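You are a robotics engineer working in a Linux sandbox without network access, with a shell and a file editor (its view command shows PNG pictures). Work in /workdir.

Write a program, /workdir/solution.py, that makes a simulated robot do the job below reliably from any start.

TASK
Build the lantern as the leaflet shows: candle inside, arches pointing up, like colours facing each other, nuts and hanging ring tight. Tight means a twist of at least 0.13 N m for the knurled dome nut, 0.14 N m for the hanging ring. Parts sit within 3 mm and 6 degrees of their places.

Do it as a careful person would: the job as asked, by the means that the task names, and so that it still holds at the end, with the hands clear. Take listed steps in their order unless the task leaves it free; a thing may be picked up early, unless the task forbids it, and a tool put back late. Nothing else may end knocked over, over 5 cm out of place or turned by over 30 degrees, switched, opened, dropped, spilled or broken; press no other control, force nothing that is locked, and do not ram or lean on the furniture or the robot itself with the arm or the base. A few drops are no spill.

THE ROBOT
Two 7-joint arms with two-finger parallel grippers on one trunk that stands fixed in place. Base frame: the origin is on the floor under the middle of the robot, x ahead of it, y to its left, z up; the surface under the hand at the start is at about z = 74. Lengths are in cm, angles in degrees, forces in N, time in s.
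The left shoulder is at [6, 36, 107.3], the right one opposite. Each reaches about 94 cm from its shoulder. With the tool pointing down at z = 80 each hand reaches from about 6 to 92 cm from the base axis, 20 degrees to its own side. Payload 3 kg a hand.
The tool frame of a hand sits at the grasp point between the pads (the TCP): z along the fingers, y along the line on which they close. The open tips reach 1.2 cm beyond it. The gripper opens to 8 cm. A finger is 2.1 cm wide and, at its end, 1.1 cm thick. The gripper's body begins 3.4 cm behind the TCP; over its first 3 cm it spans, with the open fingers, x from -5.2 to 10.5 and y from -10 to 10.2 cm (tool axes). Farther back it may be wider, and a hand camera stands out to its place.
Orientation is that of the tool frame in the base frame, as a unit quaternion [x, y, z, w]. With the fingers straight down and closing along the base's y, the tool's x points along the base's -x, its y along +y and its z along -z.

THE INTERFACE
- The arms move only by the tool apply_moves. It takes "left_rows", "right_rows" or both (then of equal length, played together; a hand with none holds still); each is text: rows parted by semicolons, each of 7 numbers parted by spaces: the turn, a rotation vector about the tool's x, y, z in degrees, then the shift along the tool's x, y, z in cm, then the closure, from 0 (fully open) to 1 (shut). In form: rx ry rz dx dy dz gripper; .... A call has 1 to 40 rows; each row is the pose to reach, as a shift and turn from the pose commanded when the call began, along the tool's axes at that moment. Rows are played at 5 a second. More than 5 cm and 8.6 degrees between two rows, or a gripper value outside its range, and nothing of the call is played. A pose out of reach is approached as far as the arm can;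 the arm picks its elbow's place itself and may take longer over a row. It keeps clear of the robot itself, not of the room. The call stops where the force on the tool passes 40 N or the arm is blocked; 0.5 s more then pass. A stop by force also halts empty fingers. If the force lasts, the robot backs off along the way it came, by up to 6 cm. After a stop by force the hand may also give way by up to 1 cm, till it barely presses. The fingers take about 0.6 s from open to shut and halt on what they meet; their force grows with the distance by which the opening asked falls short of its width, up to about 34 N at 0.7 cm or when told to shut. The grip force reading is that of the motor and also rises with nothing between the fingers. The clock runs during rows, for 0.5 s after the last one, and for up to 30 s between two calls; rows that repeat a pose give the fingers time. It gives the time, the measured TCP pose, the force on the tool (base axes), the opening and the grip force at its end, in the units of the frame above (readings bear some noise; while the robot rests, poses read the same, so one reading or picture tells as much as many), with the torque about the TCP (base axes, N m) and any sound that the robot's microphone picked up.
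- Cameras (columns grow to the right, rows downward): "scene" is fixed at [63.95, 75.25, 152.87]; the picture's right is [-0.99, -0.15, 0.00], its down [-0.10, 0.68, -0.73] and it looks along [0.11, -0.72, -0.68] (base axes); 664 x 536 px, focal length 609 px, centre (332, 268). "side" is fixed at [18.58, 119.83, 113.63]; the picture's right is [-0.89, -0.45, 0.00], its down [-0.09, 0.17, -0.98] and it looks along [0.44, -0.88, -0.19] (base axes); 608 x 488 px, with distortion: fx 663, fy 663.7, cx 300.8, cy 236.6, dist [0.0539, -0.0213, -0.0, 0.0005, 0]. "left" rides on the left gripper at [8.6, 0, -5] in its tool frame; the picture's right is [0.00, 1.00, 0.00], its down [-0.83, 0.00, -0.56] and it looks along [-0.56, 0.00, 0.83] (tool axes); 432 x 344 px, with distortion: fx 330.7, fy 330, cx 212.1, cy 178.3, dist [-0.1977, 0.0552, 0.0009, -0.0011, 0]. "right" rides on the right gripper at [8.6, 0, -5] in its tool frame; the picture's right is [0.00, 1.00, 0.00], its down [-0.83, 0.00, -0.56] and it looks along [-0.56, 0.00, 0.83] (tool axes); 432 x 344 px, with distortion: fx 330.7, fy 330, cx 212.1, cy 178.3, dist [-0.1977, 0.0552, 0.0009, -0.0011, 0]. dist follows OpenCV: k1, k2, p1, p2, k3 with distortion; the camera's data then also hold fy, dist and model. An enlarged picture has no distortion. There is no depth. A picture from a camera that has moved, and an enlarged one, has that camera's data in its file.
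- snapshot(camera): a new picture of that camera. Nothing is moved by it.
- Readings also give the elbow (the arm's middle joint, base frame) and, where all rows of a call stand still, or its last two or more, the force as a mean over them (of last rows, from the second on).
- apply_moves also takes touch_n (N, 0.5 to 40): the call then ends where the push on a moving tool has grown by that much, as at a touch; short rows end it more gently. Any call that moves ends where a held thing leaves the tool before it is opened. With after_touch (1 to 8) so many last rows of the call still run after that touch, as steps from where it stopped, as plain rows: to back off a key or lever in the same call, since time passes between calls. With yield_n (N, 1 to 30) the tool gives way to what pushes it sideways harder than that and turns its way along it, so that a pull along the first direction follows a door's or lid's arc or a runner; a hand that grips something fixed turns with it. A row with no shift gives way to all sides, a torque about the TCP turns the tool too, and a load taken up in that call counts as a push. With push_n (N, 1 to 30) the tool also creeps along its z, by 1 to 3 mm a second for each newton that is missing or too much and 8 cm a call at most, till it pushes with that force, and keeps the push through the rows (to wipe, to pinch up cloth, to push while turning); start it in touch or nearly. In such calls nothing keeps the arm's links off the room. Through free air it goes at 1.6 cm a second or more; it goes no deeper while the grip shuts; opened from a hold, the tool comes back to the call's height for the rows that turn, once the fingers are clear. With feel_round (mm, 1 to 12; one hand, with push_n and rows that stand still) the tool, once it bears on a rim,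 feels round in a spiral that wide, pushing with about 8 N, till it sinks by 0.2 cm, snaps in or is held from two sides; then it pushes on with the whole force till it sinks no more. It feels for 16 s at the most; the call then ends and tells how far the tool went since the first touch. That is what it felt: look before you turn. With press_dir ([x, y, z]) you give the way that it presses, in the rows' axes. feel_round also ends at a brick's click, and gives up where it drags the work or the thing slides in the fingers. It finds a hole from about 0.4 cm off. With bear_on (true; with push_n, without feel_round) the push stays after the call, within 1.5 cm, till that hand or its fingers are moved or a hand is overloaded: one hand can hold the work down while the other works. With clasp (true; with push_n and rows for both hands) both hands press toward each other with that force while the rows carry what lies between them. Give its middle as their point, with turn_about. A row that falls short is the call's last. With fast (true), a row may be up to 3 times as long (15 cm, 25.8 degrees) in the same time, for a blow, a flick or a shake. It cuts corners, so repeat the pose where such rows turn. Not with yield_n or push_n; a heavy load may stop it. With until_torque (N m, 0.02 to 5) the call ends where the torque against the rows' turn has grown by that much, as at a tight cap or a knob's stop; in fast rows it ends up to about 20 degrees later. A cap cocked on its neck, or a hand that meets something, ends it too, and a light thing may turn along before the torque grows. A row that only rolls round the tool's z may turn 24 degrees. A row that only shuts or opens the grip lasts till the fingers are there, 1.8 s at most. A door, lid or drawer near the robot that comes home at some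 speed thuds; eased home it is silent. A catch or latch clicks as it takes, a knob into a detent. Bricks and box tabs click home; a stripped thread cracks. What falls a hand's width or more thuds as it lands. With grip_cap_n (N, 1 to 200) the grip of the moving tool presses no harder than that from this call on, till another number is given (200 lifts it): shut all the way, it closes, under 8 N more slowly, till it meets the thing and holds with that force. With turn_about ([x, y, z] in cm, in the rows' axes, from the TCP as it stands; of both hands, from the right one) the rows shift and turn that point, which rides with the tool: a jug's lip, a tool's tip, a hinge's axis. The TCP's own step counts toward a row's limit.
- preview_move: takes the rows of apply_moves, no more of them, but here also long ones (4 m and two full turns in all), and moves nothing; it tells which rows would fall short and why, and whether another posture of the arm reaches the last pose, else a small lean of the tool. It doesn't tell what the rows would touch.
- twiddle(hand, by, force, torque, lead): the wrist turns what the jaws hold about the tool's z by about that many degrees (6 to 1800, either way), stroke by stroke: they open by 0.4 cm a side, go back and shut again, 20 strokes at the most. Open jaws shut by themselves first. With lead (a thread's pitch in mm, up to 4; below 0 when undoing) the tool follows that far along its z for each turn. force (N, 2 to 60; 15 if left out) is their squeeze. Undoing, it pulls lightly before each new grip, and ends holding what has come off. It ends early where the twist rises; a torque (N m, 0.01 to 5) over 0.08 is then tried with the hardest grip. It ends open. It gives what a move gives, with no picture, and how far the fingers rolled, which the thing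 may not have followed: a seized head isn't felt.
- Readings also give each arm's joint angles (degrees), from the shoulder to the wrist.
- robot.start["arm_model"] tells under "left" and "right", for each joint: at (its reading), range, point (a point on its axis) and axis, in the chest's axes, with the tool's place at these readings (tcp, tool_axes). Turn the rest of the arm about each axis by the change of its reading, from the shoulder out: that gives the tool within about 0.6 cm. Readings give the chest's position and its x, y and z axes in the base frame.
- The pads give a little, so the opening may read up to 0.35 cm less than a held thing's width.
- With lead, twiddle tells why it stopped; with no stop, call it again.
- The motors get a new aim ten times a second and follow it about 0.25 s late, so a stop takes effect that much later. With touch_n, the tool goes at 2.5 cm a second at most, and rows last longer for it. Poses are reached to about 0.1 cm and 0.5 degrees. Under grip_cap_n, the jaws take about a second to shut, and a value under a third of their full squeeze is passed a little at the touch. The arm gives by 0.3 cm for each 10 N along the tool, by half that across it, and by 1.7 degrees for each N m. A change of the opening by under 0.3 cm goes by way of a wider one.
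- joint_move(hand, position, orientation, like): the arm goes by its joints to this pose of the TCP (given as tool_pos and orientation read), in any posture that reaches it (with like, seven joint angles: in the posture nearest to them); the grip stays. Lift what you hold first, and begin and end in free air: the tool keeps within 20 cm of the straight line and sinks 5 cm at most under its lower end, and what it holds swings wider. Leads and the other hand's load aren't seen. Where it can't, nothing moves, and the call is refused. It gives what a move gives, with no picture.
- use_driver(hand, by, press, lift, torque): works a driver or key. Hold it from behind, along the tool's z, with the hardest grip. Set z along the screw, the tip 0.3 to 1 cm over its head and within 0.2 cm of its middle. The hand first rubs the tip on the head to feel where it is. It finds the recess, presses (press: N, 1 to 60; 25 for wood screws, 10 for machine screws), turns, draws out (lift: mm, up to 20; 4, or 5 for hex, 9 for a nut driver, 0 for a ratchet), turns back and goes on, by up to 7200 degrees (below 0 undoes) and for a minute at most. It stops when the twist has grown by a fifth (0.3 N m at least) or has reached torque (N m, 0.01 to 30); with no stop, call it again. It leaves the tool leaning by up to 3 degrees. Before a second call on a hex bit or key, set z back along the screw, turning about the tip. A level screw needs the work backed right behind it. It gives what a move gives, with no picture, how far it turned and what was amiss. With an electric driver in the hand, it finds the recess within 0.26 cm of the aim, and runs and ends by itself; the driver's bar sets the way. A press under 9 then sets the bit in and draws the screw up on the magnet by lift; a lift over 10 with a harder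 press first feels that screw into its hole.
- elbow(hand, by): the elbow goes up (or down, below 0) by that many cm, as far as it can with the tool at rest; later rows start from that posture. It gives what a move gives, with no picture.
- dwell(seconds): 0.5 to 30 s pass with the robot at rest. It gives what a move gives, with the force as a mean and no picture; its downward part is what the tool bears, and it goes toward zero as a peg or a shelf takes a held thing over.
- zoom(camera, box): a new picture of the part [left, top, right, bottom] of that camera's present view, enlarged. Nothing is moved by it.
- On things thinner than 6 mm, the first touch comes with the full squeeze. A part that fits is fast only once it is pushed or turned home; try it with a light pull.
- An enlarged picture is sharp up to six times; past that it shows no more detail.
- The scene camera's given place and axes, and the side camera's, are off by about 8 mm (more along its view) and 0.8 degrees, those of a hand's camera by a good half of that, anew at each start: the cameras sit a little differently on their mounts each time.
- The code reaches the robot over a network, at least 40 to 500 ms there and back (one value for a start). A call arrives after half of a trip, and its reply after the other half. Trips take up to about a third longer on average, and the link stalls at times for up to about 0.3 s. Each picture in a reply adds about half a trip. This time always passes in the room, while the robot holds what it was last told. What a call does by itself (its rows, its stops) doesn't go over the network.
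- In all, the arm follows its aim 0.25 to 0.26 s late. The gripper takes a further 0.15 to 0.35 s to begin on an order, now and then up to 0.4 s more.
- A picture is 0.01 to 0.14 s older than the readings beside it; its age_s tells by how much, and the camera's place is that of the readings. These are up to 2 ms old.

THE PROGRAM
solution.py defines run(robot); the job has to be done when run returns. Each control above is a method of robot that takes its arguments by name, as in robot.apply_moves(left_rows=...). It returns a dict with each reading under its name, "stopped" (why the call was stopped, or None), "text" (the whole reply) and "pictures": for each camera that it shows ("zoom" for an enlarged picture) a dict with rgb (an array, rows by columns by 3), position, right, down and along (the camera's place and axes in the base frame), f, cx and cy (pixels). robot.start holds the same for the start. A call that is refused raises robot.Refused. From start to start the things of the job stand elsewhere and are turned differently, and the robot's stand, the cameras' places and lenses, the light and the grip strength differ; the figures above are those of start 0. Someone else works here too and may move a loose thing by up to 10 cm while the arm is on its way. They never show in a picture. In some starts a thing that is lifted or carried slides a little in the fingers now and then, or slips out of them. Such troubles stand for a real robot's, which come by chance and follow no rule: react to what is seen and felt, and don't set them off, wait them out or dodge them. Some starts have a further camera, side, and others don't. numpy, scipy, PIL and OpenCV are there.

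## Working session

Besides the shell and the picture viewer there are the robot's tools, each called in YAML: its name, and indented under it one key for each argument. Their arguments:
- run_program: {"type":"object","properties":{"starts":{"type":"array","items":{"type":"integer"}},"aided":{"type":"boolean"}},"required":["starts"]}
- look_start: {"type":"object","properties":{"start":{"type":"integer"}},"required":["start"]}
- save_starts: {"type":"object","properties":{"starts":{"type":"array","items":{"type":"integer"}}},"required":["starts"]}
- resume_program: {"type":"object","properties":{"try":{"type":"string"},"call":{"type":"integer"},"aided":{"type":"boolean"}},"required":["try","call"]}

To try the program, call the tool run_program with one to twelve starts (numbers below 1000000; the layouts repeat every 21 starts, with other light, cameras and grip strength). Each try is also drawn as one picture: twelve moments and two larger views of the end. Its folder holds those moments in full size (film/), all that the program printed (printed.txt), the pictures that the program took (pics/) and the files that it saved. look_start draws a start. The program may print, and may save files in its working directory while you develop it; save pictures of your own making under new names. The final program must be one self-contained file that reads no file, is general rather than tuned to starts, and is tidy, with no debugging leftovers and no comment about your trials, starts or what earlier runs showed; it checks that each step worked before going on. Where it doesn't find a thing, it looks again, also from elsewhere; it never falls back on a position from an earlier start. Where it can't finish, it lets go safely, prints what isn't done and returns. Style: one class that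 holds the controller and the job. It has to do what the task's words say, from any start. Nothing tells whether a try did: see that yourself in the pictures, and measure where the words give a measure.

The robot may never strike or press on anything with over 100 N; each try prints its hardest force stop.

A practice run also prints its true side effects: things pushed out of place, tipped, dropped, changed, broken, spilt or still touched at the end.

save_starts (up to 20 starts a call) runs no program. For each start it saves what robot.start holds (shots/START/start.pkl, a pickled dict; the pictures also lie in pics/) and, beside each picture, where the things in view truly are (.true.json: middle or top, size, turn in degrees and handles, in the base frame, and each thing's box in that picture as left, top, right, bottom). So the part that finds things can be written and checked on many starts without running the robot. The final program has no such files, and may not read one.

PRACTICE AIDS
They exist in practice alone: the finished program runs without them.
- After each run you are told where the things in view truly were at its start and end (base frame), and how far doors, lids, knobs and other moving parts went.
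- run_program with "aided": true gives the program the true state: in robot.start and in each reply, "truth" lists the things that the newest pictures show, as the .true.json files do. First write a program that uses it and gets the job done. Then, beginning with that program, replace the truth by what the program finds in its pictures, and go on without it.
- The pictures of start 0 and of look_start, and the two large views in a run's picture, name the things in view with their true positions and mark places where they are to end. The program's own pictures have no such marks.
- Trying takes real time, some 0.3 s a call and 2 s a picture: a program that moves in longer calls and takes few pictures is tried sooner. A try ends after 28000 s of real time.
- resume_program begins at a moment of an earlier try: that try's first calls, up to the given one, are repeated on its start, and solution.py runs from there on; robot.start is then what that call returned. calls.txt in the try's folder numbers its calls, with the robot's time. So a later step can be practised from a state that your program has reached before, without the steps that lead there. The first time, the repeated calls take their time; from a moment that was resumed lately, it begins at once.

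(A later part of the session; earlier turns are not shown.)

```bash
cd /workdir; cat src/e*.py src/f*.py
```

```text
# ---------------------------------------------------------------- room and reach for the arms
# Blocks are the solids as they stand in the room: [x, y, yaw, half length, half width,
# rounding, top]. Hand and wrist are balls of [x, y, z, radius], the hand's in the tool's axes.

HAND = np.array([[0, -5.3, -8, 5.3], [0, 5.3, -8, 4.8], [0, 0, -8, 4.2], [0, -2.5, -7.6, 4.3],
                 [0, 2.5, -7.6, 4.3], [0, 8.4, -5.2, 1.9], [0, -8.4, -5.2, 1.9], [0, 0, -6, 2.7],
                 [0, 8.4, -9, 2.5], [-4, 0, -6, 1.9], [-4, 0, -8.5, 1.9], [9, 0, -7, 2.7],
                 [5.5, 0, -9.5, 1.8], [0, 0, -13, 5.5], [0, 0, -18, 5.2], [0, 0, -23, 5.5]])
FINGER = np.array([[0.5, 0.55, 0.65, 0.55], [-0.5, 0.55, 0.65, 0.55], [0, 0.6, -0.4, 1.0],
                   [0, 1.3, -2.3, 1.3]])
FULL_STRETCH = 71.4  # of upper arm and forearm, with a little in hand
FLAT = ("pillar", "panel")
APPROACH = 2.5  # the last stretch to a fallen thing goes along the fingers


def blocks_of(thing, pose=None):
    pose = thing.pose if pose is None else pose
    if fallen(pose):
        points = to_room(hull(thing.kind), pose)
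        return np.c_[points[:, :2], np.tile([0, 0, 0, 0.2], (len(points), 1)), points[:, 2]]
    rows = solids(thing)
    xy = pose[:2] + rows[:, :2] @ attitude(pose)[:2, :2].T
    return np.c_[xy, np.full(len(rows), pose[3]), rows[:, 2:5], pose[2] + rows[:, 6]]


def post(xy, radius, height):
    return np.array([[xy[0], xy[1], 0, 0, 0, radius, TABLE + height]])


def gaps(points, blocks):
    """How far each point lies beside each block, seen from above."""
    c, s = along(blocks[:, 2])
    x, y = points[:, :1] - blocks[:, 0], points[:, 1:2] - blocks[:, 1]
    return np.hypot(np.maximum(abs(c * x + s * y) - blocks[:, 3], 0),
                    np.maximum(abs(c * y - s * x) - blocks[:, 4], 0)) - blocks[:, 5]


def distances(points, blocks):
    beside, above = gaps(points, blocks), points[:, 2:3] - blocks[:, 6]
    return np.hypot(np.maximum(beside, 0), np.maximum(above, 0)).min(1, initial=99)


def shoulder(hand):
    return np.array([6, 36 * SIDE[hand], 107.3])


def azimuth(hand, point):
    return heading(point[:2] - shoulder(hand)[:2])


def easy_yaw(hand, point):
    """The yaw at which the last joint is midway between its stops."""
    return azimuth(hand, point) - 45 * SIDE[hand]


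def wrist(hand, pose):
    """Where the forearm ends, as seen from the shoulder."""
    up = attitude(pose)[:, 2]
    way = pose[:3] + 20.7 * up - shoulder(hand)
    across = way - (way @ up) * up
    return way - 8.8 * across / norm(across)


def roll_room(hand, pose):
    """How far the last joint is from the nearer of its stops."""
    return 164 - abs(pose[3] - easy_yaw(hand, pose))


def reachable(hand, pose):
    return norm(wrist(hand, pose)) < FULL_STRETCH and roll_room(hand, pose) > 22


def usable(hand, pose):
    """Whether the hand reaches a pose, and the carrying height above it."""
    return reachable(hand, pose) and reachable(hand, at_height(pose, TABLE + 25))


def tool_for(hand, pose, offset):
    """Where the tool must be for a thing held at `offset` to be at a pose."""
    matrix = frame(pose) @ inv(frame(offset))
    return pose_of(matrix, easy_yaw(hand, matrix[:3, 3]))


def lowest_tip(pose, jaw):
    tips = np.array([[x, y, -1.2] for x in (-1.05, 1.05) for y in (-jaw / 2 - 1.1, jaw / 2 + 1.1)])
    return to_room(tips, pose)[:, 2].min()


def hand_balls(pose, jaw):
    fingers = FINGER + [0, jaw / 2, 0, 0]
    balls = np.vstack([fingers, fingers * [1, -1, 1, 1], HAND])
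    balls[:, :3] = to_room(balls[:, :3] @ DOWN, pose)
    return balls


def room_between(balls, points, radii=0):
    return (norm(balls[:, None, :3] - points, axis=2) - balls[:, 3:] - radii).min()


def arm_balls(hand, pose, jaw):
    way = wrist(hand, pose)
    inward = np.append(along(heading(way) - 90 * SIDE[hand]), 0)
    bend = np.arccos(np.clip((way @ way + 39.3 ** 2 - 32.7 ** 2) / (2 * 39.3 * norm(way)), -1, 1))
    rise = np.arcsin(-way[2] / norm(way)) + bend
    back = np.append(-np.cos(rise) * along(heading(way)), np.sin(rise))
    arm = [[*(shoulder(hand) + way + a * back + b * inward), 5.3]
           for a, b in ((0, 0), (0, 4), (0, 8), (6, 3), (6, 7), (12, 5), (18, 2), (25, 0))]
    return np.vstack([hand_balls(pose, jaw), arm])


def clearance(hand, pose, jaw, blocks):
    """The room round the arm at a pose, and so also on its way straight down to it.
    The room beside the fingers counts double."""
    balls = arm_balls(hand, pose, jaw)
    room = distances(balls, blocks) - balls[:, 3]
    fingers = 2 * len(FINGER)
    return min(2 * room[:fingers].min(), room[fingers:].min(),
               (balls[fingers:, 2] - balls[fingers:, 3]).min() - TABLE)


def opening(kind):
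    return {"ring": 4.8, "roof": 4.6, "cup": 5.8}.get(kind, KINDS[kind].width + 1.6)


def grasp_of(hand, tool, pose, jaw, room, cost):
    """A way to grip a thing at a pose. The cost grows with lean, lack of room, and stretch."""
    cost += (norm(tool[4:]) / 6 - min(room, 2.5) - roll_room(hand, tool) / 200
             + max(0, norm(wrist(hand, tool)) - 68) / 2)
    return SimpleNamespace(hand=hand, tool=tool, offset=relative(tool, pose), jaw=jaw, cost=cost)


def surroundings(blocks, pose, floor):
    """The blocks near a pose. The finger tips may touch those that are no higher than a floor."""
    blocks = blocks[gaps(pose[None], blocks)[0] < 40]
    return blocks - np.outer(blocks[:, 6] < floor + 0.3, [0, 0, 0, 0, 0, 0, 0.6])


def grip_heights(kind):
    """A deep grip holds best; a tall thing can also be taken nearer its top."""
    return [KINDS[kind].grip + higher for higher in (0, 0.8)[:1 + (kind in FLAT)]]


def grasps(kind, pose, hands, blocks, leans):
    """The free ways to grip a standing thing, the best first.
    An upright hand takes the ring flat; a leaning one takes it as it can."""
    blocks, options = surroundings(blocks, pose, pose[2]), []
    for hand, lean, grip in product(hands, leans, grip_heights(kind)):
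        pitch = {"pillar": 90, "panel": 180, "roof": 45, "ring": 10 if lean else 180}.get(kind, 15)
        middle, (c, s) = easy_yaw(hand, pose), along(lean)
        for turn, sign in product(range(0, 360, pitch), (1, -1) if lean else (1,)):
            yaw = middle + wrap(pose[3] + turn - middle)
            askew = abs(wrap(turn, 180)) * (kind == "ring")
            height = max(grip - 0.3 * (askew > 25), 0.22 + 1.2 * c + 1.05 * s)
            tool = make_pose(pose, pose[2] + height, yaw, sign * lean * along(yaw))
            room = clearance(hand, tool, opening(kind), blocks) if usable(hand, tool) else 0
            if room > 0.8:
                cost = min(askew, 115 - askew) / 20 + 2 * (grip - KINDS[kind].grip)
                options.append(grasp_of(hand, tool, pose, opening(kind), room, cost))
    return sorted(options, key=lambda grasp: grasp.cost)


def pinches(kind, pose):
    """Where a fallen thing can be gripped, in its own axes: point, closing direction, width."""
    x, y, z = np.eye(3)
    if kind == "panel":
        return ([(height * z, x, 7.3) for height in (2.5, 4.5, 6.0)]
                + [(height * z, y, 0.3) for height in (0.7, 9.7)]
                + [(side * x + height * z, y, 0.3) for side in (-2.95, 2.95) for height in (2.5, 5)])
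    if kind == "pillar":
        return [(height * z, way, 1.8) for height in (3.0, 5.25, 9.8) for way in (x, y)]
    height, width = {"nut": (1.25, 1.8), "candle": (1.4, 2.7), "cup": (1.0, 4.2), "ring": (0.45, 2.2)}[kind]
    up = attitude(pose)[2]
    ways = [np.append(along(heading(up) + turn), 0) for turn in range(0, 180, 30)]
    return ([(height * z, way, width) for way in ways if abs(way @ up) < 0.2]
            + [(0.95 * z, z, 1.9)] * (kind == "nut"))


def approach_room(hand, tool, jaw, body, blocks):
    """The room round a hand that comes at a fallen thing, whose surface is `body`."""
    if not usable(hand, tool) or room_between(hand_balls(tool, jaw)[2 * len(FINGER):], body) < 0.5:
        return 0
    return min(clearance(hand, backed(tool, out), jaw, blocks) for out in (0, APPROACH))


def fallen_grasps(thing, hands, blocks):
    """The free ways to grip a thing that lies or leans, the best first."""
    body = to_room(hull(thing.kind), thing.pose)
    floor = floor_under(body)
    blocks, options = surroundings(blocks, thing.pose, floor), []
    ends = [np.zeros(6)] + [make_pose((0, 0), PILLAR, 0, (180, 0))] * (thing.kind == "pillar")
    for pose in [compose(thing.pose, end) for end in ends] if thing.kind != "roof" else []:
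        for (point, way, width), sign, turn, hand in product(
                pinches(thing.kind, pose), (1, -1), range(0, 360, 15), hands):
            own, jaw = np.eye(4), min(8, width + 1.6)
            first = np.eye(3)[0 if way[2] else 2]
            back = along(turn) @ [first, np.cross(way, first)]
            if attitude(pose)[2] @ back < 0.6:
                continue
            own[:3] = np.c_[np.cross(sign * way, back), sign * way, back, point]
            tool = tool_for(hand, pose, pose_of(inv(own), 0))
            tool[2] += max(0, floor + 0.05 - lowest_tip(tool, jaw))
            aside, _, depth = abs(to_own(to_room(point, pose), tool))
            room = approach_room(hand, tool, jaw, body, blocks) if aside < 0.8 and depth < 1.22 else 0
            if room > 0.4:
                options.append(grasp_of(hand, tool, pose, jaw, room, 2 * (width < 1)))
    return sorted(options, key=lambda grasp: grasp.cost)


def floor_under(body):
    return body[:, 2].min() if body[:, 2].min() > TABLE + 0.2 else TABLE


def rough_holds(thing, hands, blocks):
    """Ways to take a fallen thing along anyhow, the best first: with the shut fingers pressed on
    a flat one, or with the fingers round another from any side."""
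    body, flat = to_room(hull(thing.kind), thing.pose), thing.kind in FLAT
    floor = floor_under(body)
    blocks, options = surroundings(blocks, thing.pose, floor), []
    middle = middle_of(thing, thing.pose)
    points = to_room(np.array([[x, 0, z] for z in (1.5, 5.2, 8.9)
                               for x in (0, 2.3, -2.3)[:1 + 2 * (thing.kind == "panel")]]), thing.pose)
    for point, hand, turn, lean in product(points if flat else [middle], hands,
                                           range(-135, 136, 15), (0, 14, -14, 28, -28, 42, -42)):
        yaw = easy_yaw(hand, point) + turn
        tool = make_pose(point, point[2], yaw, lean * along(yaw))
        if flat:
            jaw = 0
            tool[:3] += [0, 0, KINDS[thing.kind].width / 2] + attitude(tool) @ [0.9 * np.sign(lean), 0, 1.2]
        else:
            across = to_own(body, tool)[:, 1]
            jaw = min(8, np.ptp(across) + 1.3)
            tool[:3] += attitude(tool)[:, 1] * (across.min() + across.max()) / 2
            tool[2] += max(0, floor + 0.05 - lowest_tip(tool, jaw))
        room = approach_room(hand, tool, jaw, body, blocks)
        if room > 0.4:
            options.append(grasp_of(hand, tool, thing.pose, jaw, room, norm(point - middle) / 4))
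    return sorted(options, key=lambda grasp: grasp.cost)


def meeting(giver, kind, offset, jaw):
    """The poses of both hands at which the other one takes a held thing by its top, or None."""
    taker, side, options = OTHER[giver], SIDE[giver], []
    for lean, yaw, grip in product((90, 60, 30), (-90, 0, 90), grip_heights(kind)):
        given = make_pose((58, 10 * side), TABLE + 30, yaw * side, (0, -lean * side))
        pose = compose(given, offset)
        aslant = max(0, -side * pose[5]) + abs(pose[4])
        for turn in range(0, 360, KINDS[kind].period or 15) if aslant < 35 else []:
            held = make_pose((0, 0), -grip, turn)
            taken = tool_for(taker, pose, held)
            others = hand_balls(taken, opening(kind) + 1)
            room = room_between(hand_balls(given, jaw), others[:, :3], others[:, 3])
            if room > 0.2 and reachable(taker, taken):
                cost = norm(taken[4:]) + lean / 2 + aslant - 20 * min(room, 2) + 10 * grip
                options.append((cost - roll_room(taker, taken) / 10, given, held))
    return min(options, key=lambda option: option[0])[1:] if options else None


def rights(kind, grasp):
    """Whether a fallen thing in this grip can be set upright. A nut is too small to be passed on:
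    the hand has to lean with it, which it can do less far towards its camera."""
    if kind == "nut":
        return -46 < grasp.offset[4] < 64 and abs(grasp.offset[5]) < 10
    return bool(meeting(grasp.hand, kind, grasp.offset, grasp.jaw))

# ---------------------------------------------------------------- the controller and the job

CAMERA, SIGHT = np.array([8.6, 0, -5]), np.array([-0.5615, 0, 0.8275])  # in the tool's axes
CAMERA_AXES = np.c_[[0, 1, 0], np.cross(SIGHT, [0, 1, 0]), SIGHT]
PAD_EDGES = np.vstack([line([0.883, side * y0, z0], [0.883, side * y1, z1], count) @ DOWN
                       for side in (1, -1) for y0, z0, y1, z1, count in (
                           (4.928, 0.9, 4.937, -0.3, 14), (4.3, 1.05, 4.85, 1.05, 5),
                           (4.3, -0.455, 4.79, -0.455, 5))])  # of the open fingers
LEANS = (0, 7, 14, 21, 28, 34, 40, 46)
FITTER = {"pillar": ["right"], "panel": ["left"], "nut": ["right"]}  # else either hand
SEAT = {"cup": PLATE, "candle": PLATE + 0.25, "roof": PLATE + PILLAR, "nut": 12.5, "ring": 16.2}
DEEPEST = 9.2  # the least height of the tool between the rods
TIGHT = {"nut": 0.2, "ring": 0.21}  # N m, with a margin over what is asked


class LanternBuilder:
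    """Any step that goes wrong raises RuntimeError; `insist` then finds what is lost and retries."""

    def __init__(self, robot):
        self.robot = robot
        self.now = dict(robot.start)
        self.aim = {hand: self.measured(hand) for hand in SIDE}
        self.jaw = {hand: 8.0 for hand in SIDE}
        self.mount = {hand: np.zeros(7) for hand in SIDE}
        self.eye = {}  # where each hand's camera is said to be, from the hand
        self.hand = "right"  # the hand at work
        self.held = None  # the thing in it; its pose is relative to the tool
        self.surveyor = None  # the hand that last measured the lantern
        self.leaflet = np.zeros((0, 7))
        self.base = thing_of("base")
        self.holder = {"pillar": thing_of("pillar board", parts=self.full_holder("pillar")),
                       "panel": thing_of("panel rack", parts=self.full_holder("panel"))}
        self.loose = []  # the things that stand or lie about
        self.lost = [self.base, thing_of("roof"), *self.holder.values()]
        self.lost += [thing_of(kind) for kind in ("cup", "candle", *["nut"] * 4, "ring")]

    @staticmethod
    def full_holder(kind):
        if kind == "pillar":
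            return [thing_of(kind, make_pose((x, 0), 1.4)) for x in PEGS]
        return [thing_of(kind, make_pose((0, y), 0.8)) for y in SLOTS]

    def lose(self, thing, how="is not where it was"):
        if thing is self.held:
            thing.pose, self.held = self.foot(), None
        if thing in self.loose:
            self.loose.remove(thing)
        self.lost.append(thing)
        raise RuntimeError("the %s %s" % (thing.kind, how))

    # ------------------------------------------------------------ moving

    def measured(self, hand=None):
        hand = hand or self.hand
        matrix = np.eye(4)
        matrix[:3, 3] = self.now[hand + "_tool_pos"]
        matrix[:3, :3] = Rotation.from_quat(self.now[hand + "_orientation"]).as_matrix() @ DOWN
        roll = SIDE[hand] * self.now[hand + "_joint angles"][6]
        return pose_of(matrix, azimuth(hand, matrix[:3, 3]) + roll)

    def foot(self):
        return compose(self.measured(), self.held.pose)

    def gripping(self):
        return self.now[self.hand + "_width"] > 0.1

    def play(self, steps, **options):
        """Plays (pose, opening) steps. Tells whether the hand got through them unstopped."""
        hand, start = self.hand, self.aim[self.hand]
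        axes = attitude(start) @ DOWN
        rows = [[*Rotation.from_matrix(axes.T @ attitude(pose) @ DOWN).as_rotvec(degrees=True),
                 *(axes.T @ (pose[:3] - start[:3])), 1 - jaw / 8] for pose, jaw in steps]
        text = "; ".join(" ".join("%.4f" % value for value in row) for row in rows)
        self.now.update(self.robot.apply_moves(**{hand + "_rows": text}, **options))
        through = not self.now["stopped"] and "out of reach" not in self.now["text"]
        self.jaw[hand] = steps[-1][1]
        self.aim[hand] = steps[-1][0].copy() if through and "push_n" not in options else self.measured()
        if self.held and (not self.gripping() or "left the tool" in self.now["text"]):
            self.lose(self.held, "slipped out of the fingers")
        return through

    def move(self, *poses, jaw=None, step=4.5, rest=0, **options):
        jaw = self.jaw[self.hand] if jaw is None else jaw
        path = [self.aim[self.hand]]
        for end in poses:
            start = path[-1]
            turn = norm(end[3:] - start[3:]) * (1 + max(norm(start[4:]), norm(end[4:])) / 200)
            count = max(1, norm(end[:3] - start[:3]) / step, turn / 8.3)
            path += list(np.linspace(start, end, int(np.ceil(count)) + 1)[1:])
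        steps = [(pose, jaw) for pose in path[1:] + path[-1:] * rest]
        size = 40 if np.ptp([pose[3] for pose in path]) < 170 else 20
        return all(self.play(steps[k:k + size], **options) for k in range(0, len(steps), size))

    def lower(self, z, step=0.5, touch=4):
        """Goes straight down to a height. Tells whether it got there without touching."""
        return self.move(at_height(self.aim[self.hand], z), step=step, touch_n=touch)

    def downward(self):
        """The way down, in the tool's axes."""
        return list((attitude(self.aim[self.hand]) @ DOWN).T @ [0, 0, -1])

    def set_jaw(self, jaw, squeeze=200):
        self.play([(self.aim[self.hand], jaw)] * 2, grip_cap_n=squeeze)

    def safe_height(self, *poses):
        """A height of the tool at which hand and load pass over everything."""
        hang = 0
        for pose in poses:
            balls = arm_balls(self.hand, pose, 0)
            hang = max(hang, pose[2] - (balls[:, 2] - balls[:, 3]).min())
            if self.held:
                load = to_room(hull(self.held.kind), compose(pose, self.held.pose))
                hang = max(hang, pose[2] - load[:, 2].min() + 0.3)
        tops = [blocks_of(thing)[:, 6].max() for thing in (self.base, *self.loose)]
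        return max(TABLE + ROD_TIP, *tops) + hang + 1.3

    def rise(self):
        start = self.aim[self.hand]
        if start[2] < self.safe_height(start) - 0.1:
            if not self.move(at_height(start, self.safe_height(start)), step=3):
                raise RuntimeError("the hand was stopped on its way up")

    def travel(self, pose, jaw=None, roughly=False):
        """Goes up, across, and down to a pose in free air; if roughly, as near as the arm gets."""
        start = self.aim[self.hand]
        height = self.safe_height(*np.linspace(start, pose, 4))
        path = [at_height(end, height) for end in (start, pose) if end[2] < height - 0.1]
        if not self.move(*path, pose, jaw=jaw, rest=3) and (self.now["stopped"] or not roughly):
            raise RuntimeError("the hand was stopped on its way")

    def use(self, hand):
        """Makes a hand the one at work, once the other is out of its way."""
        if hand != self.hand:
            self.park()
            self.hand = hand

    def park(self):
        """Takes the hand aside, and unwinds the arm there if its shoulder has wound itself up."""
        hand = self.hand
        self.travel(make_pose((50, 42 * SIDE[hand]), 108), None if self.held else 8, roughly=True)
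        if self.wound_up():
            self.now.update(self.robot.joint_move(
                hand=hand, position=self.now[hand + "_tool_pos"], orientation=self.now[hand + "_orientation"],
                like=self.robot.start[hand + "_joint angles"]))
            self.aim[hand] = self.measured()

    def wound_up(self):
        return abs(self.now[self.hand + "_joint angles"][0]) > 100

    def settle(self, pose):
        """Takes out what the arm misses a pose by, as seen at the foot of what it holds."""
        foot = self.held.pose if self.held else np.zeros(6)
        for turn in range(5):
            actual = self.measured()
            miss = (compose(pose, foot) - compose(actual, foot))[:3]
            askew = norm(pose[3:] - actual[3:]) > 0.5 and turn < 2
            if norm(miss[:2]) < 0.03 and abs(miss[2]) < 0.08 and not askew:
                break
            self.aim[self.hand] = actual if askew else pose - np.r_[miss, 0, 0, 0]
            self.move(pose, rest=1)
        self.aim[self.hand] = pose.copy()
```

```bash
cd /workdir; cat src/g*.py
```

```text
    # ------------------------------------------------------------ looking

    def things(self, apart_from=None):
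        return [thing for thing in (self.base, *self.holder.values(), *self.loose)
                if thing is not apart_from]

    def blocks(self, apart_from=None):
        """All that stands in the room, but for one thing or one part of a thing."""
        rows = np.vstack([self.leaflet] + [blocks_of(thing) for thing in self.things(apart_from)])
        if apart_from is None or apart_from in self.things() + self.lost:
            return rows
        return rows[norm(rows[:, :2] - apart_from.pose[:2], axis=1) > 1]

    def picture(self, point, size):
        """A view from where the hand stands, enlarged to `size` cm round a point."""
        for _ in range(3):
            before = self.measured()
            x, y, z = to_own(point[:3], before) @ DOWN - CAMERA
            depth = SIGHT[0] * x + SIGHT[2] * z
            ray = np.array([y, SIGHT[0] * z - SIGHT[2] * x]) / depth
            half = np.clip(165 * size / depth, 36, 216) * np.array([1, 344 / 432])
            middle = [214, 175] + 330 * ray * (1 - 0.17 * min(1, ray @ ray))
            middle = np.clip(middle, half, [432, 344] - half)
            box = [int(round(value)) for value in (*(middle - half), *(middle + half))]
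            self.now.update(self.robot.zoom(camera=self.hand, box=box))
            if norm(self.measured()[:3] - before[:3]) < 0.06:
                break
        shot = self.now["pictures"]["zoom"]
        axes = np.array([shot["right"], shot["down"], shot["along"]], float).T
        return SimpleNamespace(
            rgb=np.asarray(shot["rgb"], np.float32), eye=np.array(shot["position"], float),
            axes=Rotation.from_matrix(axes).as_matrix(), up=np.array([0, 0, 1]), f=shot["f"],
            centre=np.array([shot["cx"], shot["cy"]]), mount=self.mount[self.hand],
            tool=self.measured(), fields={}, whole=False, others=[])

    def in_hand(self, view, origin=np.zeros(6)):
        """A view in the axes of a pose that rides with the hand."""
        return SimpleNamespace(**dict(vars(view), eye=to_own(self.eye[self.hand], origin), whole=True,
                                      axes=attitude(origin).T @ DOWN @ CAMERA_AXES, up=np.zeros(3)))

    def look(self, point, size, yaw, distance=0, thing=None):
        """A view of a point from above all things, with the hand's yaw as near to `yaw` as can be.
        If it is meant for a thing, it is one in which that is hidden as little as can be."""
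        hand, blocks = self.hand, self.blocks(thing)
        middle, options = easy_yaw(hand, point), []
        for turn, out in sorted(product(range(-180, 180, 15), range(0, 50, 6)),
                                key=lambda option: abs(option[0]) + 0.7 * option[1]):
            pose = make_pose(point, TABLE + 20, middle + wrap(yaw + turn - middle),
                             out * along(azimuth(hand, point)))
            ray, offset = (attitude(pose) @ DOWN @ way for way in (SIGHT, CAMERA))
            if ray[2] > -0.65:
                continue
            length = max(distance, (self.safe_height(pose) + offset[2] - point[2]) / -ray[2])
            pose[:3] = point[:3] - length * ray - offset
            if reachable(hand, pose) and clearance(hand, pose, 8, self.leaflet) > 1.5:
                sight = point[:3] - np.arange(2, length, 0.5)[:, None] * ray
                options.append(((distances(sight, blocks) < 1.2).sum() if thing else 0, pose))
                if options[-1][0] == 0:
                    break
        if not options:
            raise RuntimeError("there is no place to look from")
        self.travel(min(options, key=lambda option: option[0])[1], None if self.held else 8, roughly=True)
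        view = self.picture(point, size)
        view.whole, view.others = bool(thing), self.things(thing) if thing else []
        return view

    def overview(self, x, y):
        """A view of the table from straight above."""
        pose = make_pose((0, 0), 0, -180 * SIDE[self.hand], (34, 0))
        pose[:3] = [x, y * SIDE[self.hand], TABLE + 50] - attitude(pose) @ DOWN @ CAMERA
        self.travel(pose, jaw=8)
        return self.picture(np.array([x, y * SIDE[self.hand], TABLE]), 999)

    def calibrate(self, overview):
        """Finds out how the hand's camera sits, from views of the base and of its own fingers.
        If these do not agree, the mount stays unknown."""
        hand, views = self.hand, [overview]
        self.leaflet = leaflet_blocks(views)
        found = find(views, self.base, 3, self.leaflet)
        if not found:
            return
        poses = [max((search(views, self.base, pose, 0.6, 4) for pose in found),
                     key=lambda result: result[1] - abs(result[0][1]) / 100)[0]]
        for turn, aside, distance in ((-160, 5, 26), (-80, -5, 31), (0, 5, 31), (80, -5, 26)):
            yaw = azimuth(hand, poses[0]) + SIDE[hand] * turn
            point = np.append(poses[0][:2] + aside * along(yaw + 90), TABLE + 5)
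            views.append(self.look(point, 999, yaw, distance))
            poses.append(search(views[-1:], self.base, poses[0], 2.4, 6)[0])
        corners = np.array([[*rod, z] for rod in RODS for z in (PLATE, 6)])

        def misfit(values):
            pose = make_pose(values, TABLE, values[2])
            return np.concatenate([5 * values[3:]] + [
                (project(view, to_room(corners, pose), np.append(values[3:], 0))
                 - project(view, to_room(corners, own))).ravel() for view, own in zip(views, poses)])

        values = least_squares(misfit, np.r_[poses[0][[0, 1, 3]], np.zeros(6)]).x
        self.eye[hand] = np.mean([to_own(view.eye, view.tool) for view in views], 0)
        results = []
        for shift in sorted(product((0, 0.3, -0.3), (0, 0.3, -0.3), (0, 0.5, -0.5, 1, -1)),
                            key=lambda shift: norm(np.multiply(shift, (2, 2, 1))))[:21]:
            self.mount[hand][:6] = values[3:] + np.r_[shift, np.degrees([shift[1], -shift[0], 0]) / 30]
            results.append(fit(views, self.base, make_pose(values, TABLE, values[2]), [1, 1, 0, 5, 0, 0],
                               0.35, [(self.in_hand(view), PAD_EDGES) for view in views])[1:])
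            if results[-1][0] > 0.85:
                break
        seen, mount = max(results, key=lambda result: result[0])
        self.mount[hand][:] = mount * (seen > 0.73)

    def found(self, thing, pose):
        if thing.parts:
            pose[3] = thing.pose[3] + wrap(pose[3] - thing.pose[3], KINDS[thing.kind].period)
        thing.pose = pose
        self.lost.remove(thing)
        if (thing.seat is not None and not fallen(pose)
                and norm(relative(self.base.pose, pose)[:3] - thing.seat[:3]) < 0.3):
            thing.pose = thing.seat
            self.base.parts.append(thing)
        elif thing not in self.things():
            self.loose.append(thing)

    def survey(self, views):
        """Finds the things as they stand at first."""
        self.leaflet = leaflet_blocks(views)
        for kind in dict.fromkeys(thing.kind for thing in self.lost):
            wanted = [thing for thing in self.lost if thing.kind == kind]
            for thing, pose in zip(wanted, find(views, wanted[0], len(wanted), self.blocks())):
                self.found(thing, pose)

    def recognise(self, views, thing, point):
        """How a lost thing stands, lies or leans near a point, or None."""
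        blocks, small = self.blocks(thing), max(extent(thing), height_of(thing) / 2) < 3
        alike = [middle_of(part, compose(whole.pose, part.pose)) for whole in self.things()
                 for part in whole.parts if part.kind == thing.kind]
        alike += [middle_of(other, other.pose) for other in self.loose if other.kind == thing.kind]
        homes = [thing.home, None if thing.seat is None else compose(self.base.pose, thing.seat)]
        results = [refine(views, thing, home, 0.3) for home in homes if home is not None]
        for propped in (False, True)[:1 + (thing.kind in ("pillar", "panel", "candle", "ring"))]:
            step, radius = (1.0, 11) if propped and not small else (0.25 if small else 0.5, 20)
            span = np.arange(-radius, radius + step, step)
            places = grid(point[0] + span, point[1] + span, TABLE)
            places = places[(places[:, 0] > 53) & occupied(views, places, (0.3, 1, 2.5, 4, 5.5))]
            places = places[gaps(places, self.leaflet).min(1, initial=0) > -1]
            if propped:
                places = np.vstack([places, places + [0, 0, 1.3]])
            else:
                places = places[gaps(places, blocks).min(1) > 0.5]
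            if len(places):
                results += [refine(views, thing, pose, 2 * step) for pose in likely_poses(
                    views, thing, places, postures(thing, propped), step, 40 if propped else 8)]
            results = [(pose, seen) for pose, seen in results
                       if all(norm(middle_of(thing, pose) - other) > 1.2 for other in alike)]
            pose, seen = max(results, key=lambda result: result[1], default=(None, 0))
            if seen > 0.7:
                break
        return pose if seen > 0.5 else None

    def hunt(self, thing):
        """Looks for a lost thing: round the place where it last was, then farther off."""
        for shift in ((0, 0), (0, 22), (0, -22), (16, 0), (-12, 0)):
            point = np.append(np.clip(middle_of(thing, thing.pose)[:2] + shift, (61, -45), (84, 45)), TABLE + 2)
            if not self.held and point[1] * SIDE[self.hand] < -5:
                self.use(OTHER[self.hand])
            views = [self.look(point, 999, easy_yaw(self.hand, point) + turn, 36) for turn in (110, 0, -110)]
            for view in views:
                view.whole, view.others = True, self.things(thing)
            pose = self.recognise(views, thing, point)
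            if pose is not None:
                return self.found(thing, pose)
        raise RuntimeError("the %s is not to be found" % thing.kind)

    def locate(self, thing, yaw):
        """Measures from close by how a thing stands or lies."""
        pose, height = thing.pose, height_of(thing)
        point, floor = middle_of(thing, pose), floor_under(to_room(hull(thing.kind), pose))
        size = 7 + (max(2 * extent(thing), height) if fallen(pose) or height > 6 else 2 * extent(thing))
        yaws = yaw + np.copysign(80, easy_yaw(self.hand, point) - yaw), yaw
        views = [self.look(point, size, yaw, thing=thing) for yaw in yaws]
        results = [refine(views, thing, pose, 0.5)] if fallen(pose) or thing.kind in FLAT else []
        if thing.kind not in FLAT:
            turn = 90 if thing.kind == "ring" else 10 * bool(KINDS[thing.kind].period)
            results.append(search(views, thing, make_pose(point, floor, pose[3]), 1.5, turn))
        if thing.kind != "roof":
            span, tipped = np.arange(-2, 2.1, 0.25), np.array(list(filter(fallen, postures(thing))))
            results += [refine(views, thing, guess, 0.3) for guess in likely_poses(
                views, thing, grid(point[0] + span, point[1] + span, floor), tipped, 0.25, 4)]
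        pose, seen = max(results, key=lambda result: result[1] - 0.04 * fallen(result[0]))
        if seen < 0.5:
            self.lose(thing)
        thing.pose = pose if fallen(pose) or pose[2] > TABLE + 0.5 else at_height(pose, TABLE)

    def check_holder(self, kind):
        """Looks at a rack and at the parts that are left in it. Gives them as they stand."""
        holder, point = self.holder[kind], self.holder[kind].pose[:3] + [0, 0, 7]
        yaws = [90, 0]
        if kind == "panel":
            middle = easy_yaw(self.hand, point)
            yaws = [middle + wrap(holder.pose[3] + 90 - middle, 180)]
        views = [self.look(point, 30, yaw, 32) for yaw in yaws]
        pose, seen = search(views, holder, holder.pose, 2.4, 8)
        if seen < 0.4:
            self.lose(holder)
        holder.pose, things, tints = at_height(pose, TABLE), [], []
        for part in holder.parts:
            expected = compose(holder.pose, part.pose)
            pose, seen = search(views, part, expected, 0.5, 3)
            things.append(thing_of(kind, at_height(pose, expected[2]), red=part.red))
            if seen < 0.55:
                things[-1].pose = things[-1].home = expected
                self.lost.append(things[-1])
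            pane = to_room(grid(np.linspace(-1, 1, 7), [0], 7.0), things[-1].pose)
            red, green, _ = sample(views[0].rgb, project(views[0], pane)[None])[0].mean(0)
            tints.append(np.log(red / green))
        for part, thing, tint in zip(list(holder.parts), things, tints):
            if kind == "panel" and part.red is None:
                part.red = thing.red = tint > np.median(tints)
            if thing in self.lost:
                holder.parts.remove(part)
        if self.lost:
            raise RuntimeError("a %s is not in its rack" % kind)
        return things

    def measure_lantern(self):
        """Measures the lantern's place from two sides, and that of its pillars. Gives the views."""
        base, middle = self.base, easy_yaw(self.hand, self.base.pose)
        yaw = np.clip(self.aim[self.hand][3], middle - 120, middle + 120)
        point = base.pose[:3] + [0, 0, 7 + 5 * bool(self.fitted("roof"))]
        views = [self.look(point, 27, turned, 27) for turned in (yaw, yaw + np.copysign(90, middle - yaw))]
        pose, seen = search(views, base, base.pose, 2.4, 15)
        if seen < 0.5:
            self.lose(base)
        base.pose, self.surveyor = at_height(pose, TABLE), self.hand
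        for pillar in [] if self.fitted("roof") else self.fitted("pillar"):
            self.shows(views, pillar)
        return views

    def shows(self, views, part):
        """Measures a part of the lantern anew. Tells whether it is there, within its play."""
        expected = compose(self.base.pose, part.pose)
        pose, seen = search(views, part, expected, 0.3, 8 * bool(KINDS[part.kind].period))
        if seen < 0.5 or norm(pose[:3] - expected[:3]) > 0.3:
            return False
        part.pose = relative(self.base.pose, at_height(pose, expected[2]))
        return True

    def inspect_held(self, doubt=1):
        """Measures how the held thing sits in the fingers: it may have slid down or swung."""
        thing = self.held
        origin = thing.pose * [1, 1, 1, 0, 1, 1]
        view = self.in_hand(self.picture(middle_of(thing, self.foot()), 1.5 * extent(thing) + height_of(thing) + 2), origin)
        swing = {"nut": 0, "cup": 0}.get(thing.kind, 0.5) * doubt
        spread = [0.07 * doubt, 0.02, 0.5, 2 * (thing.kind == "roof"), swing, swing / 4]
        pose, seen, _ = max((fit([view], thing, make_pose((0, 0), -slid, thing.pose[3]), spread, 0.15 + 0.05 * doubt)
                             for slid in (0, 0.4, 0.8)), key=lambda result: result[1] + 0.05 * result[0][2])
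        if seen > 0.45:
            thing.pose = compose(origin, pose)
```

```bash
cd /workdir; cat src/h*.py
```

```text
    # ------------------------------------------------------------ picking up and putting down

    def placing(self, hand, thing, offset, jaw, target, blocks=None):
        """The best of the like-looking poses of a target for a thing held at `offset`, or None."""
        kind, blocks = thing.kind, self.blocks() if blocks is None else blocks
        in_lantern = norm(target[:2] - self.base.pose[:2]) < 7
        turns = np.arange(0, 360, KINDS[kind].period or 15)
        if lying(target):
            turns = [0]
        elif fallen(target):  # both fingers at the same height
            turns = heading(target[4:]) - heading(attitude(offset)[1]) - target[3] + np.array([90, 270])
        elif in_lantern and not KINDS[kind].period:
            turns = offset[3] + np.arange(0, 360, 180 if kind == "nut" else 90)
        options = []
        for turn in turns if abs(norm(offset[4:]) - norm(target[4:])) < 54 else []:
            pose = target + [0, 0, 0, turn, 0, 0]
            tool = tool_for(hand, pose, offset)
            if norm(tool[4:]) < 54 and lowest_tip(tool, 0) > TABLE - 0.1 and usable(hand, tool):
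                room = 2 if in_lantern and kind not in FLAT else clearance(hand, tool, jaw, blocks)
                if room > (0.4 if fallen(target) else 0.7):
                    options.append((grasp_of(hand, tool, pose, jaw, room, 0).cost, pose))
        return min(options, key=lambda option: option[0])[1] if options else None

    def plan(self, thing, targets, hands, leans):
        """A grasp with which a thing gets to one of the targets, and that target; or None.
        A fallen thing other than a nut is set upright by way of the other hand."""
        blocks, kind, righting = self.blocks(thing), thing.kind, fallen(thing.pose) and not lying(targets[0])
        if not fallen(thing.pose):
            options = grasps(kind, thing.pose, hands, blocks, leans)[:12]
        else:
            options = fallen_grasps(thing, hands, blocks)
            options += [] if righting or kind in FLAT else rough_holds(thing, hands, blocks)
        for grasp in options:
            grasp.passed = righting and kind != "nut" and rights(kind, grasp)
            for target in targets:
                if grasp.passed or self.placing(grasp.hand, thing, grasp.offset, grasp.jaw, target, blocks) is not None:
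                    return grasp, target
        return None

    def pick(self, thing, targets, hands, leans):
        """Looks at a thing from close by, grips it, and lifts it clear of all others. Gives the
        target that it can be brought to, or None if it is better left for now."""
        plan = self.plan(thing, targets, hands, leans)
        if plan and thing in self.loose:
            self.use(plan[0].hand)
            self.locate(thing, plan[0].tool[3])
            plan = self.plan(thing, targets, [self.hand], leans)
        if not plan:
            return None
        grasp, target = plan
        if not self.grip(thing, grasp):
            self.rise()
            if thing in self.loose:
                self.lose(thing, "was not gripped")
            raise RuntimeError("the %s was not gripped" % thing.kind)
        offset = grasp.offset.copy()
        if not fallen(thing.pose):
            offset = relative(self.measured(), thing.pose)
            offset[[1, 5]] = 0  # the fingers centre it and set it square
            if thing.kind in ("pillar", "panel", "ring"):
                offset[3] -= wrap(offset[3], 90)
        for holder in self.holder.values():
            holder.parts = [part for part in holder.parts
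                            if norm(compose(holder.pose, part.pose)[:3] - thing.pose[:3]) > 1.5]
        if thing in self.loose:
            self.loose.remove(thing)
        self.held, thing.home, thing.pose, thing.jaw = thing, thing.pose, offset, grasp.jaw
        self.rise()
        if grasp.passed:
            self.hand_over()
        return target

    def grip(self, thing, grasp):
        """Comes down on a thing and shuts the fingers. Tells whether they hold it."""
        tool = grasp.tool
        near = backed(tool, APPROACH) if fallen(thing.pose) else at_height(tool, tool[2] + 3)
        self.travel(at_height(near, max(near[2], self.safe_height(near))), jaw=grasp.jaw)
        if self.aim[self.hand][2] > near[2] + 0.5 and not self.lower(near[2], step=2):
            return False
        self.settle(at_height(near, self.aim[self.hand][2]))
        low = lowest_tip(tool, grasp.jaw) < TABLE + 0.15
        end = at_height(tool, tool[2] + 0.5 * low)
        if not self.move(end, step=0.5, touch_n=4):
            return False
        self.settle(end)
        if low:
            self.lower(tool[2] - 0.4, 0.05, 2)
            self.move(at_height(tool, self.measured()[2] + 0.05))
            grasp.offset = relative(self.measured(), compose(tool, grasp.offset))
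        self.set_jaw(0, KINDS[thing.kind].squeeze)
        width = self.now[self.hand + "_width"]
        least = 0.1 if thing.kind == "ring" or fallen(thing.pose) else max(0.1, grasp.jaw - 2.7)
        if least < width < grasp.jaw - 0.4:
            return True
        self.set_jaw(grasp.jaw)
        return False

    def hand_over(self):
        """Passes the held thing to the other hand, which takes it by its top."""
        giver, taker, thing = self.hand, OTHER[self.hand], self.held
        poses = meeting(giver, thing.kind, thing.pose, thing.jaw)
        if not poses:
            raise RuntimeError("the %s cannot be passed on" % thing.kind)
        self.travel(poses[0])
        self.inspect_held(4)
        taken = tool_for(taker, self.foot(), poses[1])
        self.hand, self.held = taker, None
        try:
            self.travel(backed(taken, 6), jaw=opening(thing.kind) + 1)
            if self.move(taken, step=0.5, touch_n=4):
                self.set_jaw(0, KINDS[thing.kind].squeeze)
            if not (self.jaw[taker] == 0 and self.gripping()):
                self.set_jaw(opening(thing.kind) + 1)
                self.move(backed(taken, 12))
                self.park()
                raise RuntimeError("the other hand missed the %s" % thing.kind)
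        except RuntimeError:
            self.hand, self.held = giver, thing
            raise
        self.hand = giver
        self.set_jaw(thing.jaw)
        self.move(backed(self.aim[giver], 12), step=2)
        self.park()
        self.hand, self.held, thing.pose, thing.jaw = taker, thing, poses[1], opening(thing.kind)
        self.inspect_held(4)

    def hover(self, target, above, exact=True):
        """Brings the held thing over a target. Gives the tool's pose for it to be at the target."""
        thing = self.held
        pose = self.placing(self.hand, thing, thing.pose, thing.jaw, target)
        if pose is None:
            raise RuntimeError("the %s cannot be brought to its place" % thing.kind)
        tool = tool_for(self.hand, pose, thing.pose)
        self.travel(at_height(tool, max(self.safe_height(tool), tool[2] + above)))
        if exact:
            self.inspect_held()
            tool = tool_for(self.hand, pose, thing.pose)
            self.move(at_height(tool, self.aim[self.hand][2]))
        if self.aim[self.hand][2] > tool[2] + above + 0.1 and not self.lower(tool[2] + above, 1.5):
            raise RuntimeError("the %s met something on its way down" % thing.kind)
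        if exact:
            self.settle(at_height(tool, tool[2] + above))
        return tool

    def let_go(self):
        """Opens and leaves upwards. Gives the thing, with its pose in the room."""
        thing, pose, self.held = self.held, self.foot(), None
        thing.pose = pose
        self.set_jaw(thing.jaw)
        self.rise()
        return thing

    def set_aside(self, spots=()):
        """Puts the held thing down at the first of the spots that it gets to, else where it can."""
        thing = self.held
        pose = thing.home if lying(thing.pose) and lying(thing.home) else make_pose(self.foot(), TABLE)
        others = self.resting_places(thing_of(thing.kind, pose), self.base.pose)
        for spot in chain(spots, chain.from_iterable(others)):
            if self.placing(self.hand, thing, thing.pose, thing.jaw, spot) is not None:
                self.lower(self.hover(spot, 1.2, False)[2] - 0.8, 0.1, 2.5)
                self.loose.append(thing)
                self.let_go()
                if not lying(spot):
                    thing.pose = make_pose(thing.pose, TABLE, thing.pose[3])
                return
        raise RuntimeError("there is no room to put the %s down" % thing.kind)

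    # ------------------------------------------------------------ making room

    def blocks_later(self, thing, base, built):
        """What will stand round a thing once the base is at a pose, bare or built upon."""
        first = [kind for kind in ("cup", "candle") if kind != thing.kind and thing.kind != "cup"]
        others = [other for other in self.loose if other is not thing and other.kind not in first]
        lantern = [post(base, 8.2, 14.5), post(base, 1.5, STUD_TIP)] if built else [
            blocks_of(thing_of("base"), base) + [0, 0, 0, 0, 0, 0.6, 0]]
        return np.vstack([self.leaflet] + lantern
                         + [blocks_of(other) for other in [*self.holder.values(), *others]])

    def handy(self, thing, pose, base, spare):
        """Whether a thing at a pose can be gripped from straight above when it is needed."""
        blocks = self.blocks_later(thing, base, thing.kind not in ("cup", "candle"))
        return not fallen(pose) and any(
            all(grasps(thing.kind, pose + np.r_[out * along(azimuth(hand, pose)), 0, 0, 0, 0],
                       [hand], blocks, [0]) for out in (spare, 0))
            for hand in FITTER.get(thing.kind, SIDE))

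    def spots(self, thing, base, keep_free):
        """Free places on the table, the nearest first; for a held thing those in its hand's reach."""
        places = grid(np.arange(61, 80, 2.0), np.arange(-44, 45, 2.0), TABLE)
        blocks = np.vstack([self.blocks(thing), keep_free, post(base, 11, 0)])
        places = places[gaps(places, blocks).min(1) > extent(thing) + 3]
        if self.held:
            places = places[norm(places - shoulder(self.hand), axis=1) < 88 + norm(self.held.pose[4:]) / 3]
        return [make_pose(place, TABLE, heading(place[:2] - base[:2]) + turn)
                for place in sorted(places, key=lambda place: norm(place[:2] - thing.pose[:2]))
                for turn in ((0, 30, -30, 60, -60, 90) if thing.kind == "ring" else (0,))]

    def open_ground(self, thing, turns):
        """Poses like that of a fallen thing, but turned and in the open; the best first."""
        middle, blocks = middle_of(thing, thing.pose), self.blocks(thing)
        own = relative(make_pose(middle, to_room(hull(thing.kind), thing.pose)[:, 2].min()), thing.pose)
        places = grid(np.arange(60, 81, 2.0), np.arange(-50, 51, 2.0), TABLE)
        room = gaps(places, blocks).min(1)
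        cost = norm(places - middle, axis=1) / 3 - np.minimum(room, 12) + np.maximum(places[:, 0] - 68, 0) / 2
        for place, turn in product(places[cost.argsort()][room[cost.argsort()] > 4], turns):
            yield compose(make_pose(place, TABLE, turn), own)

    def grips_at(self, thing, pose):
        """The ways to grip a fallen thing once it lies at about that pose."""
        return fallen_grasps(thing_of(thing.kind, pose), SIDE, self.blocks(thing) + [0, 0, 0, 0, 0, 0.7, 0])

    def resting_places(self, thing, base, keep_free=np.zeros((0, 7))):
        """Lists of poses in which to put a thing down, the best list first: upright; for a nut
        on its rim, from where it rights itself; for a fallen thing lying so that it can be righted."""
        free, errors = self.spots(thing, base, keep_free), (8, -8) if thing.kind == "ring" else (0,)
        spots = list(islice((spot for spot in free if all(
            self.handy(thing, spot + [0, 0, 0, error, 0, 0], base, 3) for error in errors)), 60))
        yield spots
        if thing.kind == "nut":
            yield [np.r_[spot[:3], 0, 0, 0] + resting(thing, 20, turn)
                   for spot in spots[::3] for turn in range(0, 360, 30)]
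        if lying(thing.pose):
            poses = self.open_ground(thing, np.array([0, 50, -50, 120, -120]) - heading(thing.pose[4:]))
            poses = (pose for pose in islice(poses, 0, 240, 3)
                     if any(rights(thing.kind, grasp) for grasp in self.grips_at(thing, pose)))
            for _ in range(4):
                yield list(islice(poses, 4))
        elif self.held:
            yield sorted(free, key=lambda spot: max(norm(spot[:3] - shoulder(hand)) for hand in FITTER.get(thing.kind, SIDE)))

    def relocate(self, thing, base, keep_free=np.zeros((0, 7))):
        """Moves a loose thing to where it is handy, or else a step towards that."""
        grippable = thing.kind not in FLAT or not fallen(thing.pose) or self.movable(thing)
        for targets in self.resting_places(thing, base, keep_free) if grippable else []:
            if targets and self.plan(thing, targets, SIDE, LEANS):
                spot = self.pick(thing, targets, SIDE, LEANS)
                if spot is not None:
                    self.set_aside([spot] + targets)
                return
        if not (thing.kind in FLAT and fallen(thing.pose) and self.slide(thing)):
            raise RuntimeError("the %s cannot be brought within easy reach" % thing.kind)

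    def slides(self, thing):
        """Free ways to slide a flat thing into the open: the hold on it, and where it gets to."""
        blocks, holds = self.blocks(thing), rough_holds(thing, SIDE, self.blocks(thing))
        body = to_room(hull(thing.kind), thing.pose)[::5]
        least = min(0.4, gaps(body, blocks).min() - 0.1)
        for goal in self.open_ground(thing, [0]) if holds else []:
            way = (goal - thing.pose) * [1, 1, 0, 0, 0, 0]
            shifts = np.linspace(0, way, int(norm(way) / 1.5) + 2)[1:]
            if norm(way) > 1.5 and all(gaps(body + shift[:3], blocks).min() > least for shift in shifts):
                for hold in holds[::max(1, len(holds) // 60)]:
                    if usable(hold.hand, hold.tool + way) and all(
                            clearance(hold.hand, hold.tool + shift, 0, blocks) > 0.4 for shift in shifts):
                        yield hold, way, goal
                        break

    def slide(self, thing):
        """Presses on a flat thing that cannot be gripped, and slides it to where it can."""
        best = None
        for hold, way, goal in islice(self.slides(thing), 40):
            options = self.grips_at(thing, goal)
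            worth = bool(options) + any(rights(thing.kind, grasp) for grasp in options)
            if best is None or worth > best[0]:
                best = worth, hold, way, goal
            if worth == 2:
                break
        if best is None:
            return False
        _, hold, way, goal = best
        self.use(hold.hand)
        self.travel(at_height(hold.tool, self.safe_height(hold.tool)), jaw=0)
        if self.lower(hold.tool[2] + 1.2, 2) and not self.lower(hold.tool[2] - 0.8, 0.1, 2):
            self.move(self.aim[self.hand] + way, step=0.6, push_n=4, press_dir=self.downward())
            thing.pose = goal
        self.rise()
        self.locate(thing, hold.tool[3])
        return True

    def movable(self, thing, base=None):
        """Whether there is any grip on a thing, now or with the bare base at a pose."""
        blocks = self.blocks(thing) if base is None else self.blocks_later(thing, base, False)
        if fallen(thing.pose):
            return bool(fallen_grasps(thing, SIDE, blocks)
                        or thing.kind not in FLAT and rough_holds(thing, SIDE, blocks))
        return any(grasps(thing.kind, thing.pose, SIDE, blocks, [lean]) for lean in LEANS)

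    @staticmethod
    def within_reach(base, spare=1.0):
        rods = [compose(base, make_pose(rod, 0))[:2] for rod in RODS]
        return (max(norm(rod - shoulder("right")[:2]) for rod in rods) < 78.4 - spare
                and norm(base[:2] - shoulder("left")[:2]) < 74.4 - spare and base[0] > 61 + spare)

    def drags(self):
        """Ways to pull the base by one rod: the rod, where it ends, the base's poses on the way.
        The base swings in behind the rod like a trailer."""
        for rod, slant in product(RODS, range(-45, 46, 15)):
            start = compose(self.base.pose, make_pose(rod, 0))
            way = along(self.base.pose[3] + heading(rod) + slant)
            poses, behind = [self.base.pose], slant
            for length in range(1, 22):
                behind -= 0.4 * np.degrees(np.sin(np.radians(behind)) / norm(rod))
                yaw = self.base.pose[3] + slant - behind
                end = start[:2] + length * way
                poses = poses + [make_pose(end - norm(rod) * along(yaw + heading(rod)), TABLE, yaw)]
                if length % 2 and poses[-1][0] > 62 and norm(end - shoulder("right")[:2]) < 78:
                    yield start, end, poses

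    def choose_drag(self, suits):
        """The drag to a pose that suits for which the least has to be moved, and what that is."""
        fixed = np.vstack([self.leaflet] + [blocks_of(holder) for holder in self.holder.values()])
        free = np.array([self.movable(thing) for thing in self.loose], bool)
        options = []
        for rod, end, poses in self.drags():
            swept = np.vstack([blocks_of(thing_of("base"), pose)[:1] for pose in poses[2:] or poses])
            first = np.array([gaps(thing.pose[None], swept).min() < extent(thing) + 1.3
                              for thing in self.loose], bool)
            near = sum(norm(thing.pose[:2] - poses[-1][:2]) < 14 for thing in self.loose)
            if gaps(poses[-1][None], fixed).min() > 10.5 and all(free | ~first):
                options.append((len(poses) + 8 * sum(first) + 4 * near, rod, end, poses[-1], swept, first))
        best = None
        suiting = (option for option in sorted(options, key=lambda option: option[0]) if suits(option[3]))
        for _, (cost, rod, end, final, swept, first) in zip(range(25), suiting):
            first = first | [not self.movable(thing, final) for thing in self.loose]
            stuck = sum(first & ~free)
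            if best is None or stuck < best[0]:
                best = stuck, rod, end, final, swept, [
                    thing for thing, early in zip(self.loose, first & free) if early]
            if not stuck:
                break
        if best is None:
            raise RuntimeError("there is no room to move the base")
        return best[1:]

    def pull_base(self, suits):
        rod, end, final, swept, early = self.choose_drag(suits)
        for thing in early:
            before = thing.pose
            self.relocate(thing, final, swept)
            if norm(thing.pose[:2] - before[:2]) < 1:
                raise RuntimeError("the %s is still in the way" % thing.kind)
        self.use("right")
        before = self.base.pose
        self.measure_lantern()
        if norm(self.base.pose[:2] - before[:2]) > 1:
            raise RuntimeError("the base has been moved")
        rod = thing_of("rod", compose(self.base.pose, relative(before, rod)))
        options = grasps("rod", rod.pose, ["right"], self.blocks(rod), LEANS[:4])
        if not (options and self.grip(rod, options[0])):
            raise RuntimeError("the base was not gripped")
        tool = options[0].tool
        lifted = at_height(tool, tool[2] + 0.2)
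        self.move(lifted, make_pose(end, lifted[2], tool[3], tool[4:]), step=0.4, touch_n=15)
        self.move(at_height(self.aim[self.hand], tool[2]))
        self.set_jaw(opening("rod"))
        self.base.pose = final
        self.rise()
        self.measure_lantern()

    def place_base(self):
        """Pulls the base to where both hands reach it from straight above."""
        for _ in range(3):
            if not self.within_reach(self.base.pose, 0):
                self.pull_base(self.within_reach)
        if not self.within_reach(self.base.pose, 0):
            raise RuntimeError("the base stays out of reach")

    def make_handy(self):
        """Moves nuts and ring that would be hard to get at once the lantern stands."""
        for _ in range(12):
            if self.held:
                self.set_aside()
            self.place_base()
            home = self.base.pose
            awkward = [thing for thing in self.loose if thing.kind in ("nut", "ring")
                       and not self.handy(thing, thing.pose, home, 0.8)]
            if not awkward:
                return
            thing = max(awkward, key=lambda thing: (self.movable(thing), thing.kind == "ring"))
            if not self.movable(thing):
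                self.pull_base(lambda pose: self.movable(thing, pose + [0.5, 0.8, 0, 0, 0, 0])
                               and self.movable(thing, pose + [0.5, -0.8, 0, 0, 0, 0]))
            self.relocate(thing, home)
        raise RuntimeError("the small parts cannot be laid out")
```

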